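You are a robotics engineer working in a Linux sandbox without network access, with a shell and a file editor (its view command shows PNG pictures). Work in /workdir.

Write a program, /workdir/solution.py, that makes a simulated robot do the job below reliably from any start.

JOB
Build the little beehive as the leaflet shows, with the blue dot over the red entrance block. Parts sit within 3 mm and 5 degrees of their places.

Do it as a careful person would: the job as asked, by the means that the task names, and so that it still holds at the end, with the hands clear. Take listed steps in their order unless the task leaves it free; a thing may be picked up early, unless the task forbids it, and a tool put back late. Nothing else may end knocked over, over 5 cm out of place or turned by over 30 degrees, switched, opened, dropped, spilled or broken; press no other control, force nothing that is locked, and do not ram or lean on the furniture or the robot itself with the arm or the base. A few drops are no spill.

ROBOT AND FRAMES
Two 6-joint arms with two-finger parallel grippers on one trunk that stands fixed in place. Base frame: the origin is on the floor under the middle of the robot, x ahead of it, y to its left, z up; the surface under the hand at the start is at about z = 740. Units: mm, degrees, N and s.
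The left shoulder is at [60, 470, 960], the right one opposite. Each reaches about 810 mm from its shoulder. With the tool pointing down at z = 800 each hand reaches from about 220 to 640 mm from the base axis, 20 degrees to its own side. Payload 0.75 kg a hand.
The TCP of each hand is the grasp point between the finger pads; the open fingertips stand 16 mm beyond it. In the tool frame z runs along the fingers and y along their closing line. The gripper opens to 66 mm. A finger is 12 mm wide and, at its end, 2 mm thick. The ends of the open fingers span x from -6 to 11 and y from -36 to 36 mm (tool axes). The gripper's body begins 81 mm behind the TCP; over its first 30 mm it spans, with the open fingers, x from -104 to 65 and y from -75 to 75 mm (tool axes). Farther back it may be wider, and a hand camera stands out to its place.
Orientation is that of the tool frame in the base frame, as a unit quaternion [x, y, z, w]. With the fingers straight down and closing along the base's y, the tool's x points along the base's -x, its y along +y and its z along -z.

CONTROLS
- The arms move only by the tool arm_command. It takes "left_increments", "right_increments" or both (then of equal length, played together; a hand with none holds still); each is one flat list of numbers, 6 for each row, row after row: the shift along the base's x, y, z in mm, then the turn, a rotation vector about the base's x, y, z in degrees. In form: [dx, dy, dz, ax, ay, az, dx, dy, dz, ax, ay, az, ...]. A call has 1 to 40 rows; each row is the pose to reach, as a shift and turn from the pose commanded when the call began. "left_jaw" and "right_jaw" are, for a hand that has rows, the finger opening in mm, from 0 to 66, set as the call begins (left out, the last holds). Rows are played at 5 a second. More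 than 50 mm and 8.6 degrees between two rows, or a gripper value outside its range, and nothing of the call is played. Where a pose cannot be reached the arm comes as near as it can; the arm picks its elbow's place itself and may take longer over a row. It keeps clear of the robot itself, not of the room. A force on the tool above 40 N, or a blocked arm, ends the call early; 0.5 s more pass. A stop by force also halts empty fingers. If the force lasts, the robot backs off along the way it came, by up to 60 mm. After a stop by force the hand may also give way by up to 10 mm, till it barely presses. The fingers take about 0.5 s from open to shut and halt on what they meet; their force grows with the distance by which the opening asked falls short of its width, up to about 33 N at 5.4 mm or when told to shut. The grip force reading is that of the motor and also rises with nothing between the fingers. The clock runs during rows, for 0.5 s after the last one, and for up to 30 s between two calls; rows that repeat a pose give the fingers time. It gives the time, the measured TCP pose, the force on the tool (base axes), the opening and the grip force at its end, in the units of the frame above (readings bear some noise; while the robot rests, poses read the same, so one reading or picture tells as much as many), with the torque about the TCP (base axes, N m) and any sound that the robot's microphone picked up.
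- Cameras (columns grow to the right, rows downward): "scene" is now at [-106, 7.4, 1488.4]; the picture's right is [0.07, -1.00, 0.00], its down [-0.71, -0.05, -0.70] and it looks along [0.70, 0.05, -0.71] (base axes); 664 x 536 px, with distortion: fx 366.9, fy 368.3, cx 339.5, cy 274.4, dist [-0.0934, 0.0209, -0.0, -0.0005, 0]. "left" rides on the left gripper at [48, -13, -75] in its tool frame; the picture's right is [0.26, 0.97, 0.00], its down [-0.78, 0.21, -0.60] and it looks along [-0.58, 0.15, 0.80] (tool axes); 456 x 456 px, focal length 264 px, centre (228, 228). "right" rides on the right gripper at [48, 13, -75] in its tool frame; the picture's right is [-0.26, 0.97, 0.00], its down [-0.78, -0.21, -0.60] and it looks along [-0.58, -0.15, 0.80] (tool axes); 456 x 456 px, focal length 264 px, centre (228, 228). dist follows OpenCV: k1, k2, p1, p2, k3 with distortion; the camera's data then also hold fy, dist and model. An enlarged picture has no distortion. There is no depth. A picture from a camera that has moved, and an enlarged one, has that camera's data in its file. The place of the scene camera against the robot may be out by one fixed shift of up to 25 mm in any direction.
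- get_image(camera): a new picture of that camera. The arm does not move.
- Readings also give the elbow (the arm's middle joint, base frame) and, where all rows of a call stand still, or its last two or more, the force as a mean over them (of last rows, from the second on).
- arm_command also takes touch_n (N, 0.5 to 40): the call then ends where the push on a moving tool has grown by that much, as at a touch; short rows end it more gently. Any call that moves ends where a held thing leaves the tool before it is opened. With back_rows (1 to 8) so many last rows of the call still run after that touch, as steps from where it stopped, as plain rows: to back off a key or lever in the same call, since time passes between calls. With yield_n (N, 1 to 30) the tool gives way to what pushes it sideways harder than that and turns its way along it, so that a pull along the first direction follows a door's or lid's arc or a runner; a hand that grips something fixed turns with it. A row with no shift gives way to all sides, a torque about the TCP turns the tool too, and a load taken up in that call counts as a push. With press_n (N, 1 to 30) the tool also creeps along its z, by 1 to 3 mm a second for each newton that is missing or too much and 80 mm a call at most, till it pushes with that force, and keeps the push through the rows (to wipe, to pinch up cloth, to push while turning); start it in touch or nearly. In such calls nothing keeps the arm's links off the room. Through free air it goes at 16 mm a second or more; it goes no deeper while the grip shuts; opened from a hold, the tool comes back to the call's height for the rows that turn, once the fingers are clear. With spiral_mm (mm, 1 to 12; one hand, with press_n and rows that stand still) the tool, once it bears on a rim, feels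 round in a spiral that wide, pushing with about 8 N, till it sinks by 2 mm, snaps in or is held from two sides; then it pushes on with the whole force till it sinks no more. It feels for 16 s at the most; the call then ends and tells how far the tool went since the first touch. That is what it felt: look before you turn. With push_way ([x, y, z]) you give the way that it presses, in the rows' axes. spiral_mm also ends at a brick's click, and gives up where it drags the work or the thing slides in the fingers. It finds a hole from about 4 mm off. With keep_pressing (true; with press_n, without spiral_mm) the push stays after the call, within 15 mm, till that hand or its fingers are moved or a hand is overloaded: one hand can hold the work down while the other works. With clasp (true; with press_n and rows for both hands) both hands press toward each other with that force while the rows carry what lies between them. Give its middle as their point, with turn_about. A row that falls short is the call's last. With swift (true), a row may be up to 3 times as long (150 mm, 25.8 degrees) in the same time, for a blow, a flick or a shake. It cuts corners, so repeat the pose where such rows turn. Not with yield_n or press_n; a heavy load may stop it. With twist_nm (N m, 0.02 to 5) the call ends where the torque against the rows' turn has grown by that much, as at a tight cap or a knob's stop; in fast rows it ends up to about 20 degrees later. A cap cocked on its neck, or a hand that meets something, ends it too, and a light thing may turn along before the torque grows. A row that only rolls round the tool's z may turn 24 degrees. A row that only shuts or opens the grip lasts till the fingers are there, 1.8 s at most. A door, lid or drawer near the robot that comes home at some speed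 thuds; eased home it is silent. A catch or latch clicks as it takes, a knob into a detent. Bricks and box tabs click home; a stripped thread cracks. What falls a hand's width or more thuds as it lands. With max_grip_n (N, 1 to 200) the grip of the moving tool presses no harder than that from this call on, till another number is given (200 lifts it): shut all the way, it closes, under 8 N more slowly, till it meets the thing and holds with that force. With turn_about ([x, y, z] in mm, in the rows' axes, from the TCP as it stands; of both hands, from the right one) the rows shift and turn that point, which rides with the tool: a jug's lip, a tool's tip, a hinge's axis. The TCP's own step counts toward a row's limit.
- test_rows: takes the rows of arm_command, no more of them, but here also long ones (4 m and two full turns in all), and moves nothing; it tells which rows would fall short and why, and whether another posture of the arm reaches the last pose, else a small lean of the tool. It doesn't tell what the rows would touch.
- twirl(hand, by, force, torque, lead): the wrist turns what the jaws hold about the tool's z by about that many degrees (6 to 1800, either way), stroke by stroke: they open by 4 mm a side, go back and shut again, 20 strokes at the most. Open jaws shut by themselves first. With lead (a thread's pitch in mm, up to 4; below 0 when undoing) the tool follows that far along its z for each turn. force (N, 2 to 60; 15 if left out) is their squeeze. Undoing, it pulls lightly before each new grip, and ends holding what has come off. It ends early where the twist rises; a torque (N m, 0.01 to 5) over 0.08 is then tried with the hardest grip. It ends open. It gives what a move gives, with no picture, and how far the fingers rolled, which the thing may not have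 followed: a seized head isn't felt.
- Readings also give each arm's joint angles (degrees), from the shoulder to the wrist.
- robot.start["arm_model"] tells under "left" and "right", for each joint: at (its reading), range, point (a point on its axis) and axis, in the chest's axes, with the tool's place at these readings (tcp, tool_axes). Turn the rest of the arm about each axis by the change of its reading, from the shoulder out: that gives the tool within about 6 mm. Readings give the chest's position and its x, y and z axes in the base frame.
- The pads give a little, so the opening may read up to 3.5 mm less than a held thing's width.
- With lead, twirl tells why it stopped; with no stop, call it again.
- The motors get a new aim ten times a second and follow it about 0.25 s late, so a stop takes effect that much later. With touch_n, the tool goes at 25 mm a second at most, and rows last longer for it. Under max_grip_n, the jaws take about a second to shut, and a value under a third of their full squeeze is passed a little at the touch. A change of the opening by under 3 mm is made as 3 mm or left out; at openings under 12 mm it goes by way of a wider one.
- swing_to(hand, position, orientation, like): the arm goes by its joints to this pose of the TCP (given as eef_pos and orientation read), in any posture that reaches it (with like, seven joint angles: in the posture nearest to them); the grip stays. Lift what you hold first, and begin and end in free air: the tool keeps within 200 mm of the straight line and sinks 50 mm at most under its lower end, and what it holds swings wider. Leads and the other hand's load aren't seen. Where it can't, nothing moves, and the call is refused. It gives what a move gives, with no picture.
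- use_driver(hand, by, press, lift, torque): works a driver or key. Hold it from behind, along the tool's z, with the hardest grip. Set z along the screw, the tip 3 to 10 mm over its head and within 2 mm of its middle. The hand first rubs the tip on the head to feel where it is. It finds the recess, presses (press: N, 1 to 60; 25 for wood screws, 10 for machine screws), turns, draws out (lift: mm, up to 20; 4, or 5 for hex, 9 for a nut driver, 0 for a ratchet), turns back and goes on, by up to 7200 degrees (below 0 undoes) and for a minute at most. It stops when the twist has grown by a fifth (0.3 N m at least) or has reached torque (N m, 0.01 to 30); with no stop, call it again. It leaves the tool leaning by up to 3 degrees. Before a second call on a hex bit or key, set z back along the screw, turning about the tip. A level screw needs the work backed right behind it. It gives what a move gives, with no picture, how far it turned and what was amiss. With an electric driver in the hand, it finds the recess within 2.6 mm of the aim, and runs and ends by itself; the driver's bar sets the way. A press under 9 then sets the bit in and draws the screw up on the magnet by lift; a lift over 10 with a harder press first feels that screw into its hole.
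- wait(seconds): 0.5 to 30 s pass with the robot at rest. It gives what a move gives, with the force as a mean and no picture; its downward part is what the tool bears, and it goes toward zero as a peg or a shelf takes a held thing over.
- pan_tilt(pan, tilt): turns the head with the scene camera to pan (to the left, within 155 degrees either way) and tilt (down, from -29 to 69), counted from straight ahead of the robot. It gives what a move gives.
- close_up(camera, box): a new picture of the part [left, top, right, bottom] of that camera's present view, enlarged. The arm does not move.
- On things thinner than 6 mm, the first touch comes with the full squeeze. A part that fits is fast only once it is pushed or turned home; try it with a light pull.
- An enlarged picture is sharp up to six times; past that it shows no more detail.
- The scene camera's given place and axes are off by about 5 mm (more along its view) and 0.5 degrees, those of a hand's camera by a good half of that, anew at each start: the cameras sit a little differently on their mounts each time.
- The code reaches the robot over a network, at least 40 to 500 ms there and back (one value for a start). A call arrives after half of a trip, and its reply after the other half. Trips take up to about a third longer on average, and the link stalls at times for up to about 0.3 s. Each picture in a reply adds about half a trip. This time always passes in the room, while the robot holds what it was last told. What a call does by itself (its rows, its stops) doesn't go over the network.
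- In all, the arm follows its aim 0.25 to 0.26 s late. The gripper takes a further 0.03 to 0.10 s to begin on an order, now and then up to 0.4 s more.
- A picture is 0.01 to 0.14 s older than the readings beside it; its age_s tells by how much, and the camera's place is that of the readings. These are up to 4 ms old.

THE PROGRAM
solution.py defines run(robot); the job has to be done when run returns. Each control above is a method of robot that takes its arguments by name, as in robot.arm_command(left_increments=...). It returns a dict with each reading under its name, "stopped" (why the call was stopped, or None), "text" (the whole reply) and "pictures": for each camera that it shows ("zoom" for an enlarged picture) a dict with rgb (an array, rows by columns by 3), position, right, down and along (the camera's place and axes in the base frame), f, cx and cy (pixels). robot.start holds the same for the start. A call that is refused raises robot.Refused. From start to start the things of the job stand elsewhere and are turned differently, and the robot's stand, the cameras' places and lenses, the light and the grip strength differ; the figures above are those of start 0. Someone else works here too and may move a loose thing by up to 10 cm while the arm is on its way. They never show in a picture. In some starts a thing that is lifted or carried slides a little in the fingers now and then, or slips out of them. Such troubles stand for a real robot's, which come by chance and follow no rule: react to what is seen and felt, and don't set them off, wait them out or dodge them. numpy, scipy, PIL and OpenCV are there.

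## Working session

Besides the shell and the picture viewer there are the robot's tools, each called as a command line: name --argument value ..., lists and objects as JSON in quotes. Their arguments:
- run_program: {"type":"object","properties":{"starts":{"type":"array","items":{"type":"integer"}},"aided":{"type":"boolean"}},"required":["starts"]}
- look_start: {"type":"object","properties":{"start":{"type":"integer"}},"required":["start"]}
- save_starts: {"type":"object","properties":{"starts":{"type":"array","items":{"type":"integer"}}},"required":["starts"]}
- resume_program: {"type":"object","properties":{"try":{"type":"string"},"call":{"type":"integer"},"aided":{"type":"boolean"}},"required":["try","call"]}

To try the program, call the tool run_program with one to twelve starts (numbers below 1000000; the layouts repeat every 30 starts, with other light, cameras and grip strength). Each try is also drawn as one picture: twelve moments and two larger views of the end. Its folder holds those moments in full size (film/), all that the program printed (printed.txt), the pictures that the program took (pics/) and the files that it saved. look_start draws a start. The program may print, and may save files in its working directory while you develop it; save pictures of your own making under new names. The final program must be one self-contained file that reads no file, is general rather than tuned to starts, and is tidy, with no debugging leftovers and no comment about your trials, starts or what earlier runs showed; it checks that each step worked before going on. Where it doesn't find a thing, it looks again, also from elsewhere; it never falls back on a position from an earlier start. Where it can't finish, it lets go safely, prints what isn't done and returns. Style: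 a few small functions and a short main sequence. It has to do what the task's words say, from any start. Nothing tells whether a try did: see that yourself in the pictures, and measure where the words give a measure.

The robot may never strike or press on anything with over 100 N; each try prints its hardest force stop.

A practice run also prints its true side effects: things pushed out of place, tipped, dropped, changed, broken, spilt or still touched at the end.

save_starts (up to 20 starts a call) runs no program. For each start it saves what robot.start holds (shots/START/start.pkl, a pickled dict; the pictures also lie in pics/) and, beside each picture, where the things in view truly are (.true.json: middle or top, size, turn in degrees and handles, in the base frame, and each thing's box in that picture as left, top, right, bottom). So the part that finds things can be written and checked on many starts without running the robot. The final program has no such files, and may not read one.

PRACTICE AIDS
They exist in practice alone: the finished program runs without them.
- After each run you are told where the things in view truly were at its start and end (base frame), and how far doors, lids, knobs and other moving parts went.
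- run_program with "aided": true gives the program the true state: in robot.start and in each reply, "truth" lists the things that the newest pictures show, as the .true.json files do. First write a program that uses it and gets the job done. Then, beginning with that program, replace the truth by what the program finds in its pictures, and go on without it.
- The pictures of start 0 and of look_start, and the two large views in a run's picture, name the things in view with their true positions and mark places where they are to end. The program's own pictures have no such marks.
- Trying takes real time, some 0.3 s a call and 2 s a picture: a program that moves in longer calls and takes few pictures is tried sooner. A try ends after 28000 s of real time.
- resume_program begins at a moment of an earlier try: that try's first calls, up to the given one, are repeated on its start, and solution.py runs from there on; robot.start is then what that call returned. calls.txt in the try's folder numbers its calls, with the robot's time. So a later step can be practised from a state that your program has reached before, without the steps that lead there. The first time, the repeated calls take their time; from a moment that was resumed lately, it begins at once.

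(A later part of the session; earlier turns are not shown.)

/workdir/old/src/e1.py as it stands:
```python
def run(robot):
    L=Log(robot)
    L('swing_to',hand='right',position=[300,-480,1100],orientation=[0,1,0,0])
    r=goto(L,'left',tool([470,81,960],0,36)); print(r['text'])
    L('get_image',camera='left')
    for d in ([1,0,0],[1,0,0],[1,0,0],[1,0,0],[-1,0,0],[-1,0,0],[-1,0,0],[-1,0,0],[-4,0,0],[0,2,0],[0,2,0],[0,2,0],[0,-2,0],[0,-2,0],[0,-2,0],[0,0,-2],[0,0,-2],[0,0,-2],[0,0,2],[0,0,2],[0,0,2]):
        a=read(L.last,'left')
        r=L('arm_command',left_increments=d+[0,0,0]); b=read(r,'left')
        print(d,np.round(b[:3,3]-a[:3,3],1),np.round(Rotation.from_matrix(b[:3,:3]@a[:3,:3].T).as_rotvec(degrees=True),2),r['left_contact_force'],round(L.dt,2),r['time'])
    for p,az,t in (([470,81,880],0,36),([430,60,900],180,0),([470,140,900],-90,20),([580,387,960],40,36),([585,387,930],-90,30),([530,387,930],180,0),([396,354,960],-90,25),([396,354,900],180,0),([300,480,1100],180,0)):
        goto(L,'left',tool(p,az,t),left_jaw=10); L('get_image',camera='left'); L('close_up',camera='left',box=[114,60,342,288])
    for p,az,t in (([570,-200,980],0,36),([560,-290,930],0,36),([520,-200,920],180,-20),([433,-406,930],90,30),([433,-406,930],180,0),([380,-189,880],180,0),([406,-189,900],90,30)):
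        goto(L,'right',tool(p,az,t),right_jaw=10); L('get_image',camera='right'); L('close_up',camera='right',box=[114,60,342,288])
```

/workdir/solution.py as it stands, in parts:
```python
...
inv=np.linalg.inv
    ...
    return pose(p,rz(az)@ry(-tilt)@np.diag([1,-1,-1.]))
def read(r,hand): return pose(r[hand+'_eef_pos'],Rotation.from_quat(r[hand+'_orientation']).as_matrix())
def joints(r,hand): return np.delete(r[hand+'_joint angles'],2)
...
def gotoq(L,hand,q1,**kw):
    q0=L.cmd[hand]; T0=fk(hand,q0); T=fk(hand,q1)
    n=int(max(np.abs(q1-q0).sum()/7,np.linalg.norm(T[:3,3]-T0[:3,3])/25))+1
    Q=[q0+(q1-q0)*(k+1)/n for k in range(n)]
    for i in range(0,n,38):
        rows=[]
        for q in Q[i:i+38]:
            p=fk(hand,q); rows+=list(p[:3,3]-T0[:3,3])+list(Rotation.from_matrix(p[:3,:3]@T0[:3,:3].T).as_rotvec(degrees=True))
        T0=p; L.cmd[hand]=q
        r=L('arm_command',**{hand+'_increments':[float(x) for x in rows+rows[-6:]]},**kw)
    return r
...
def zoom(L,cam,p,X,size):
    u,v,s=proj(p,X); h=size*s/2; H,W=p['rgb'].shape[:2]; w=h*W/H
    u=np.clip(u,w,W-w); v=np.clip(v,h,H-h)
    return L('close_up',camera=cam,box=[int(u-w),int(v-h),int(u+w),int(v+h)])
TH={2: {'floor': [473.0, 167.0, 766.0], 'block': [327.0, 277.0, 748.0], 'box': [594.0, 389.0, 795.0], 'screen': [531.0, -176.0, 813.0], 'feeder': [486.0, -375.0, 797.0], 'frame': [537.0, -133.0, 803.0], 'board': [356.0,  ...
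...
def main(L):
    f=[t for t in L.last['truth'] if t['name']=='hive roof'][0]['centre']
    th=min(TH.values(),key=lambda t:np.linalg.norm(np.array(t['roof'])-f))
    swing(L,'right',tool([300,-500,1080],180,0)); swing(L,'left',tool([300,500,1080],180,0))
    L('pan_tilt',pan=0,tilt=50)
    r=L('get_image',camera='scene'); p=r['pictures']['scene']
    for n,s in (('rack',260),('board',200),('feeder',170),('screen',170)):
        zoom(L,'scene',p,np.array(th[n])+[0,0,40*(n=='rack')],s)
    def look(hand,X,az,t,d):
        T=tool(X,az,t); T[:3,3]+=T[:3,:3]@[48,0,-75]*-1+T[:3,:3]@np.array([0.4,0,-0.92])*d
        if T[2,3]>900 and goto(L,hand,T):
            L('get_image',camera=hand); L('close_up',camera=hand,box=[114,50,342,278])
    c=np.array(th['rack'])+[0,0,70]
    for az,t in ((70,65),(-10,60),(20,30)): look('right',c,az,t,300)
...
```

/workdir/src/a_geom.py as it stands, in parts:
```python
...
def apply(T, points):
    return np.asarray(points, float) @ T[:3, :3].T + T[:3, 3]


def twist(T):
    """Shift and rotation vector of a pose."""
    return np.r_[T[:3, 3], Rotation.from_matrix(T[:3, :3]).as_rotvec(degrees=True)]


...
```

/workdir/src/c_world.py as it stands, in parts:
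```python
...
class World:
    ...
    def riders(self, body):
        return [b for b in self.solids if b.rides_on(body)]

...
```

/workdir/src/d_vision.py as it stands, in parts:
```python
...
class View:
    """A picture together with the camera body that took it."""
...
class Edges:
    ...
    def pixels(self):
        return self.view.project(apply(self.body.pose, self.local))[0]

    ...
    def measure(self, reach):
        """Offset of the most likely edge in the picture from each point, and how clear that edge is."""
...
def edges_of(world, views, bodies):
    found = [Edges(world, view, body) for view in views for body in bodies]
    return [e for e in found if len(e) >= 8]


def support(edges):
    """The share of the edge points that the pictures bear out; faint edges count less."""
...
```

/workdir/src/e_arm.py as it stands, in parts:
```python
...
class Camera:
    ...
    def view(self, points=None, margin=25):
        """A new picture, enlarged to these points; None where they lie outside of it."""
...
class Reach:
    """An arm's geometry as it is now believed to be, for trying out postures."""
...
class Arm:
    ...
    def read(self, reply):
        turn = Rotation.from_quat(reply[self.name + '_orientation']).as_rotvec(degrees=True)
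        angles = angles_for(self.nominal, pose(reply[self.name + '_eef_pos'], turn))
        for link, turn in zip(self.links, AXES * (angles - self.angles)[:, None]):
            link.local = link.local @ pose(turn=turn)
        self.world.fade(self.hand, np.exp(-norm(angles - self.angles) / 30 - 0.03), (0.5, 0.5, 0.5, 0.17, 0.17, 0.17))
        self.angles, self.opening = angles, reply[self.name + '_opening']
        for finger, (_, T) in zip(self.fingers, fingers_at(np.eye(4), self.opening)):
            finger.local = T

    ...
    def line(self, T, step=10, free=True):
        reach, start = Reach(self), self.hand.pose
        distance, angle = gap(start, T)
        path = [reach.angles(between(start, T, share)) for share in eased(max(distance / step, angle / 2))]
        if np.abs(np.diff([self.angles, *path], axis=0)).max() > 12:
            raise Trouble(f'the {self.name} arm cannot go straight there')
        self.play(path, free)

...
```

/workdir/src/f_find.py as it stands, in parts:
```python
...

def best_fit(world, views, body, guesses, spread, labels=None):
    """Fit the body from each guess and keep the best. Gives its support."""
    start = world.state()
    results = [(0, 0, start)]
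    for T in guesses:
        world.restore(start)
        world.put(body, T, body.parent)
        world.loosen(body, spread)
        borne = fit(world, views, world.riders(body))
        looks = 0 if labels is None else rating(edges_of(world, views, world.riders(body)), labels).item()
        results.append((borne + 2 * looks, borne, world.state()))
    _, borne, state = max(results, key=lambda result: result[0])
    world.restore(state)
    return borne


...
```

View /workdir/pics/a.png

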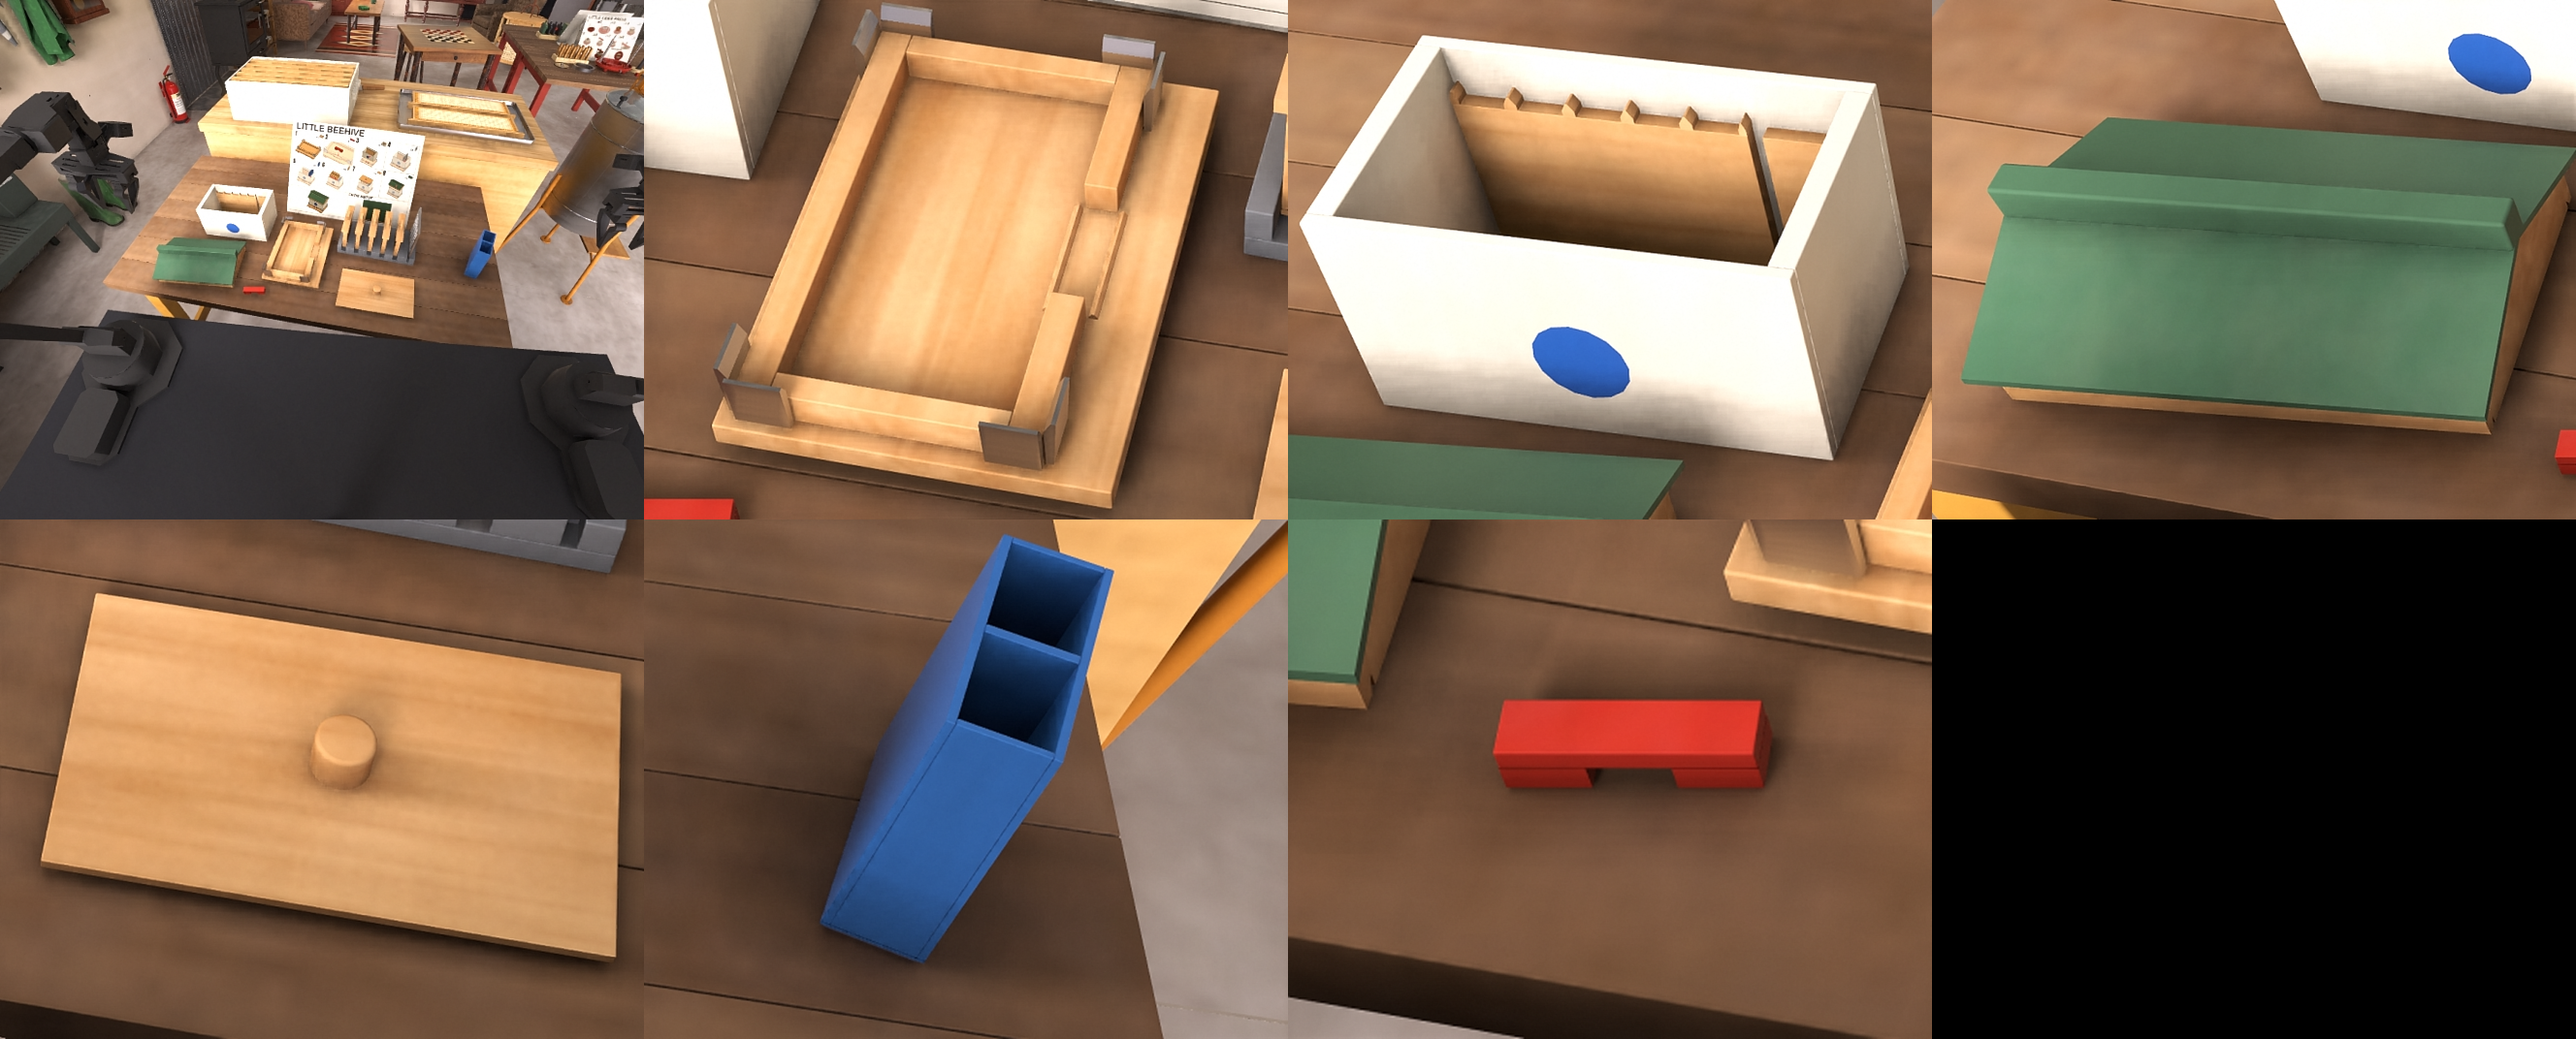

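```bash
cd /workdir && cat > dev_tail.py <<'EOF'


# ================================================================ development only
import time as _time, pickle as _pickle, traceback as _tb, os as _os, functools as _ft
np.set_printoptions(precision=1, suppress=True, linewidth=200)
_S = dict(depth=0, n=0, truth=[], rig=None, t=0, pic=0, log=None, shots=0)
def _log(*a):
    if _S['log'] is None: _S['log'] = open(_DIR + 'log.txt', 'w', buffering=1)
    print(f"{_S['n']:4d} {_S['t']:5.0f} " + ' ' * _S['depth'] + ' '.join(str(x) for x in a), file=_S['log'])
_DIR = ''
class _Robot:
    def __init__(s, r):
        s.r, s.start, s.Refused, s.rec = r, r.start, r.Refused, []
        s.rec.append(('start', {}, r.start))
    def __getattr__(s, name):
        def call(**kw):
            try: reply = getattr(s.r, name)(**kw)
            except s.Refused as e:
                _log('REFUSED', name, e); s.rec.append((name, kw, str(e))); raise
            _S['n'] += 1; _S['t'] = reply.get('time', _S['t'])
            if reply.get('truth') and reply.get('pictures'): _S['truth'] = reply['truth']
            keep = {k: v for k, v in reply.items() if k not in ('pictures', 'text')}
            if reply.get('pictures'):
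                keep['pictures'] = {k: dict(p, rgb=None, sum=int(p['rgb'].sum())) for k, p in reply['pictures'].items()}
                for p in reply['pictures'].values(): p['n'] = _S['n']
            s.rec.append((name, kw, keep))
            if name == 'arm_command':
                for h in ('left', 'right'):
                    if h + '_increments' in kw:
                        r = np.reshape(kw[h + '_increments'], (-1, 6))
                        extra = {k: v for k, v in kw.items() if 'increments' not in k}
                        _log('.', h[0], len(r), r[-1], extra or '', 'at', reply[h + '_eef_pos'], 'F', reply[h + '_contact_force'], 'op', reply[h + '_opening'], reply[h + '_finger_force'],
                             reply['stopped'] or '', *[f'{k}={v}' for k, v in reply.items() if 'sound' in k or 'heard' in k])
            elif name != 'close_up': _log('.', name, reply.get('stopped') or '')
            new = set(reply) - _S.setdefault('keys', set(s.start) | {'truth'})
            if new: _S['keys'] |= new; _log('NEWKEYS', {k: reply[k] for k in new})
            return reply
        return call
def _p(T):
    return f"{T[:3,3]} {Rotation.from_matrix(T[:3,:3]).as_euler('xyz',degrees=True)}"
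def _name(x):
    if isinstance(x, (Body, Arm, Camera)): return x.name
    if isinstance(x, (int, float, np.floating)): return f'{x:.2f}'
    if isinstance(x, str): return x
    if isinstance(x, Grasp): return f'G({x.width},{apply(x.local@PAD,(0,0,0))},tilt {np.degrees(np.arcsin(x.local[2,0])):.0f},side {np.degrees(np.arcsin(x.local[2,1])):.0f})'
    if isinstance(x, Visit): return f'V({x.reach.arm.name} {x.cost:.1f} {_name(x.grasp)})'
    if isinstance(x, Plan): return f'P({x.cost:.1f} {_name(x.take)} {"-" if x.meeting is None else _p(x.meeting)} {_name(x.leave)} {_p(x.leave.place)})'
    return ''
def _trace(fn):
    @_ft.wraps(fn)
    def w(*a, **k):
        _log('>', fn.__name__, *filter(None, map(_name, a))); _S['depth'] += 1; t = _time.process_time()
        try: r = fn(*a, **k)
        except Exception as e:
            _log('!', fn.__name__, repr(e)); raise
        finally: _S['depth'] -= 1
        if _name(r) or _time.process_time() - t > 5: _log('<', fn.__name__, _name(r), f'cpu {_time.process_time()-t:.1f}')
        return r
    return w
_View_init = View.__init__
def _vi(s, picture, camera):
    _View_init(s, picture, camera); s.n = picture.get('n', 0)
View.__init__ = _vi
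def _overlay(view, edges):
    im = view.rgb.copy()
    for e in edges:
        if e.view is not view: continue
        off, clear = e.measure(3); sup = clear * np.exp(-.5 * (off / np.hypot(.9, .45 * e.scale)) ** 2)
        for p, a, s in zip(e.pixels(), e.across, sup):
            t = np.array([-a[1], a[0]]) * 1.2
            cv2.line(im, tuple(((p - t) * 16).astype(int).tolist()), tuple(((p + t) * 16).astype(int).tolist()), (0, 255, 255) if s > .4 else (255, 0, 255), 1, cv2.LINE_AA, 4)
    cv2.putText(im, str(view.n), (4, 16), 0, .5, (255, 255, 0), 1, cv2.LINE_AA)
    return cv2.resize(im, None, fx=456 / len(im), fy=456 / len(im), interpolation=cv2.INTER_AREA)[:456]
def _shot(world, views, bodies, tag):
    if not views: return
    _os.makedirs(_DIR + 'ov', exist_ok=True)
    edges = edges_of(world, views, bodies)
    cv2.imwrite(f"{_DIR}ov_{_S['n']:04d}.jpg", np.hstack([_overlay(v, edges) for v in views])[..., ::-1], [cv2.IMWRITE_JPEG_QUALITY, 80])
def _true(body):
    c = [t for t in (_S['truth']['things'] if isinstance(_S['truth'], dict) else _S['truth']) if t['name'].endswith(body.name)]
    if not c: return ''
    t = min(c, key=lambda t: norm(np.array(t['centre']) - body.middle))
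    return f"TRUE d={np.array(t['centre'])-body.middle} yaw {t['yaw']} tilt {t['tilt']} z {t['foot_top_z']}"
def _seen(fn):
    def w(world, views, body, *a, **k):
        before = body.pose; r = fn(world, views, body, *a, **k)
        views = views if isinstance(views, list) else [views]
        _log('=', fn.__name__, body.name, f'{r:.2f}', [round(float(support(edges_of(world, [v], world.riders(body)))), 2) for v in views], _p(body.pose), 'd', twist(inv(before) @ body.pose), _true(body))
        _shot(world, views, [b for b in world.solids if b.shape.materials[0] != ROBOT or 'finger' in b.name], fn.__name__)
        return r
    return w
for _n in _TRACED.split():
    if _n in globals(): globals()[_n] = _trace(globals()[_n])
track, best_fit = _seen(track), _seen(best_fit)
_fit = fit
def fit(world, views, bodies):
    import sys
    r = _fit(world, views, bodies)
    if sys._getframe(1).f_code.co_name not in ('track', 'best_fit'):
        _log('= fit', len(bodies), f'{r:.2f}'); _shot(world, views, [b for b in world.solids if b.shape.materials[0] != ROBOT or 'finger' in b.name], 'fit')
    return r
_settle = Arm.settle
def _st(s, T, *a, **k):
    _settle(s, T, *a, **k); _log('settled', twist(inv(T) @ s.hand.pose).round(2).tolist(), 'q', s.angles)
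Arm.settle = _st
_Rig_init = Rig.__init__
def _ri(s, robot):
    _S['rig'] = s; _Rig_init(s, robot)
Rig.__init__ = _ri
_steps = leaflet_steps
def leaflet_steps(rig):
    return [s for k, s in enumerate(_steps(rig)) if _ONLY is None or k in _ONLY]
_run = run
def run(robot):
    r = _Robot(robot); t = _time.process_time()
    try: _run(r)
    except Exception:
        _log(_tb.format_exc()); print(_tb.format_exc()[-400:])
    finally:
        rig = _S['rig']
        if rig and hasattr(rig, 'frames'):
            for arm in rig.arms: _log(arm.name, 'errors', Reach(arm).errors, 'base', twist(inv(arm.nominal) @ arm.base.local), 'sag', arm.sag.round(2).tolist(), 'fric', arm.friction.round(2).tolist())
            for b in (*rig.things.values(), *rig.frames): _log('END', b.name, _p(b.pose), 'rel', _p(inv(rig.things['floor'].pose) @ b.pose))
        _pickle.dump(r.rec, open(_DIR + 'rec.pkl', 'wb'))
        print('calls', _S['n'], 'time', _S['t'], 'cpu', round(_time.process_time() - t))
EOF
cat > build.sh <<'EOF'
#!/bin/bash
# build.sh [python list of step indices | None | final]
cd /workdir
cat src/?_*.py > solution.py
if [ "$1" != final ]; then
echo "_ONLY = ${1:-None}" >> solution.py
echo "_TRACED = 'survey calibrate find spot fit_part choose_plan pick close_on hand_over place aim sink insert let_go viewpoint travel recover'" >> solution.py
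cat dev_tail.py >> solution.py
fi
python -c "import ast;ast.parse(open('solution.py').read())" && wc -l solution.py
EOF
chmod +x build.sh; sed -i "s/    _os.makedirs(_DIR + 'ov', exist_ok=True)\n//" dev_tail.py; sed -i "/makedirs/d" dev_tail.py; ./build.sh "[0,1,9,10]"
```

```text
1440 solution.py
```

run_program --starts '[2,4,9]' --aided true

```text
start 2: the program ran to its end; ended at 778 s after 251 calls; force stops 0; side effects: none; picture: runs/008_start2/film.png
truly, at the start (base frame, mm): hive floor middle [473.0, 167.0, 766.0], turned -6.0 degrees; entrance block middle [327.0, 277.0, 748.0], turned -84.0 degrees; hive box middle [594.0, 389.0, 795.0], turned -93.0 degrees; queen screen middle [531.0, -176.0, 813.0], turned -98.0 degrees; bee feeder middle [486.0, -375.0, 797.0], turned -113.0 degrees; comb frame middle [558.0, 26.0, 803.0], turned -98.0 degrees; comb frame middle [553.0, -14.0, 803.0], turned -98.0 degrees; comb frame middle [547.0, -53.0, 803.0], turned -98.0 degrees; comb frame middle [542.0, -93.0, 803.0], turned -98.0 degrees; comb frame middle [537.0, -133.0, 803.0], turned -98.0 degrees; cover board middle [356.0, -70.0, 754.0], turned -95.0 degrees; hive roof middle [407.0, 462.0, 778.0], turned -89.0 degrees; comb rack middle [545.0, -73.0, 755.0], turned -98.0 degrees; beehive leaflet middle [739.0, 26.0, 873.0], turned -97.0 degrees
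truly, at the end (base frame, mm): hive floor middle [473.0, 167.0, 766.0], turned -6.0 degrees; entrance block middle [470.0, 121.0, 772.0], turned 175.0 degrees; hive box middle [475.0, 178.0, 835.0], turned -6.0 degrees; queen screen middle [531.0, -176.0, 813.0], turned -98.0 degrees; bee feeder middle [486.0, -375.0, 797.0], turned -113.0 degrees; comb frame middle [558.0, 26.0, 803.0], turned -98.0 degrees; comb frame middle [553.0, -14.0, 803.0], turned -98.0 degrees; comb frame middle [547.0, -53.0, 803.0], turned -98.0 degrees; comb frame middle [542.0, -93.0, 803.0], turned -98.0 degrees; comb frame middle [537.0, -133.0, 803.0], turned -98.0 degrees; cover board middle [476.0, 178.0, 899.0], turned -6.0 degrees; hive roof middle [412.0, 536.0, 778.0], turned -89.0 degrees; comb rack middle [545.0, -73.0, 755.0], turned -98.0 degrees; beehive leaflet middle [739.0, 26.0, 873.0], turned -97.0 degrees
^^^^^^^^^^^^^^^^^^^^^^^^^^^^^^^^^^^^^^^^^^
  File "solution.py", line 1369, in w
    try: r = fn(*a, **k)
             ~~^^^^^^^^^
  File "solution.py", line 1166, in close_on
    watch_part(rig, part, cameras)
    ~~~~~~~~~~^^^^^^^^^^^^^^^^^^^^
  File "solution.py", line 1157, in watch_part
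    raise Trouble(f'the {part.name} is not where it was')
<run_path>.Trouble: the roof is not where it was

calls 251 time 776.9 cpu 845

start 4: the program ran to its end; ended at 929 s after 422 calls; force stops 0; side effects: none; picture: runs/008_start4/film.png
truly, at the start (base frame, mm): hive floor middle [438.0, 223.0, 766.0], turned -23.0 degrees; entrance block middle [259.0, 215.0, 748.0], turned -76.0 degrees; hive box middle [498.0, 492.0, 795.0], turned -86.0 degrees; queen screen middle [517.0, -166.0, 813.0], turned -81.0 degrees; bee feeder middle [337.0, -220.0, 797.0], turned 77.0 degrees; comb frame middle [487.0, 36.0, 803.0], turned -81.0 degrees; comb frame middle [493.0, -4.0, 803.0], turned -81.0 degrees; comb frame middle [499.0, -44.0, 803.0], turned -81.0 degrees; comb frame middle [505.0, -83.0, 803.0], turned -81.0 degrees; comb frame middle [511.0, -123.0, 803.0], turned -81.0 degrees; cover board middle [307.0, -31.0, 754.0], turned -89.0 degrees; hive roof middle [294.0, 514.0, 778.0], turned -87.0 degrees; comb rack middle [502.0, -63.0, 755.0], turned -81.0 degrees
truly, at the end (base frame, mm): hive floor middle [438.0, 223.0, 766.0], turned -23.0 degrees; entrance block middle [421.0, 180.0, 772.0], turned -23.0 degrees; hive box middle [442.0, 232.0, 835.0], turned -23.0 degrees; queen screen middle [517.0, -166.0, 813.0], turned -81.0 degrees; bee feeder middle [337.0, -220.0, 797.0], turned 77.0 degrees; comb frame middle [487.0, 36.0, 803.0], turned -81.0 degrees; comb frame middle [493.0, -4.0, 803.0], turned -81.0 degrees; comb frame middle [499.0, -44.0, 803.0], turned -81.0 degrees; comb frame middle [505.0, -83.0, 803.0], turned -81.0 degrees; comb frame middle [511.0, -123.0, 803.0], turned -81.0 degrees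; cover board middle [441.0, 232.0, 899.0], turned -23.0 degrees; hive roof middle [442.0, 233.0, 913.0], turned -24.0 degrees; comb rack middle [502.0, -63.0, 755.0], turned -81.0 degrees; beehive leaflet middle [736.0, 208.0, 873.0], turned -84.0 degrees
 1431, in run
    try: _run(r)
         ~~~~^^^
  File "solution.py", line 1312, in run
    fit_part(rig, part, seat)
    ~~~~~~~~^^^^^^^^^^^^^^^^^
  File "solution.py", line 1369, in w
    try: r = fn(*a, **k)
             ~~^^^^^^^^^
  File "solution.py", line 1293, in fit_part
    raise Trouble(f'the {part.name} does not sit in its place')
<run_path>.Trouble: the roof does not sit in its place

calls 422 time 927.9 cpu 873

start 9: the program ran to its end; ended at 765 s after 340 calls; force stops 0; side effects: hive cover is still touched; picture: runs/008_start9/film.png
truly, at the start (base frame, mm): hive floor middle [452.0, 141.0, 766.0], turned -179.0 degrees; entrance block middle [253.0, 49.0, 748.0], turned 67.0 degrees; hive box middle [578.0, 440.0, 795.0], turned 167.0 degrees; queen screen middle [437.0, -233.0, 813.0], turned -85.0 degrees; bee feeder middle [279.0, -370.0, 797.0], turned 91.0 degrees; comb frame middle [418.0, -30.0, 803.0], turned -85.0 degrees; comb frame middle [422.0, -70.0, 803.0], turned -85.0 degrees; comb frame middle [425.0, -110.0, 803.0], turned -85.0 degrees; comb frame middle [429.0, -150.0, 803.0], turned -85.0 degrees; comb frame middle [433.0, -190.0, 803.0], turned -85.0 degrees; cover board middle [257.0, -120.0, 754.0], turned -92.0 degrees; hive roof middle [327.0, 411.0, 778.0], turned -101.0 degrees; comb rack middle [427.0, -130.0, 755.0], turned -85.0 degrees
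truly, at the end (base frame, mm): hive floor middle [454.0, 140.0, 766.0], turned -180.0 degrees; hive box middle [454.0, 129.0, 835.0], turned -180.0 degrees; queen screen middle [437.0, -233.0, 813.0], turned -85.0 degrees; bee feeder middle [279.0, -370.0, 797.0], turned 91.0 degrees; comb frame middle [418.0, -30.0, 803.0], turned -85.0 degrees; comb frame middle [422.0, -70.0, 803.0], turned -85.0 degrees; comb frame middle [425.0, -110.0, 803.0], turned -85.0 degrees; comb frame middle [429.0, -150.0, 803.0], turned -85.0 degrees; comb frame middle [433.0, -190.0, 803.0], turned -85.0 degrees; cover board middle [256.0, -119.0, 772.0], turned -92.0 degrees; hive roof middle [327.0, 411.0, 778.0], turned -101.0 degrees; comb rack middle [427.0, -130.0, 755.0], turned -85.0 degrees; beehive leaflet middle [731.0, 71.0, 873.0], turned -90.0 degrees
256, in place
    travel(arm, Reach(arm).angles(lift @ seat.pose() @ inv(part.local)))
    ~~~~~~^^^^^^^^^^^^^^^^^^^^^^^^^^^^^^^^^^^^^^^^^^^^^^^^^^^^^^^^^^^^^^
  File "solution.py", line 1369, in w
    try: r = fn(*a, **k)
             ~~^^^^^^^^^
  File "solution.py", line 982, in travel
    raise Trouble(f'the {arm.name} arm finds no free way')
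<run_path>.Trouble: the left arm finds no free way

calls 340 time 764.5 cpu 836
```

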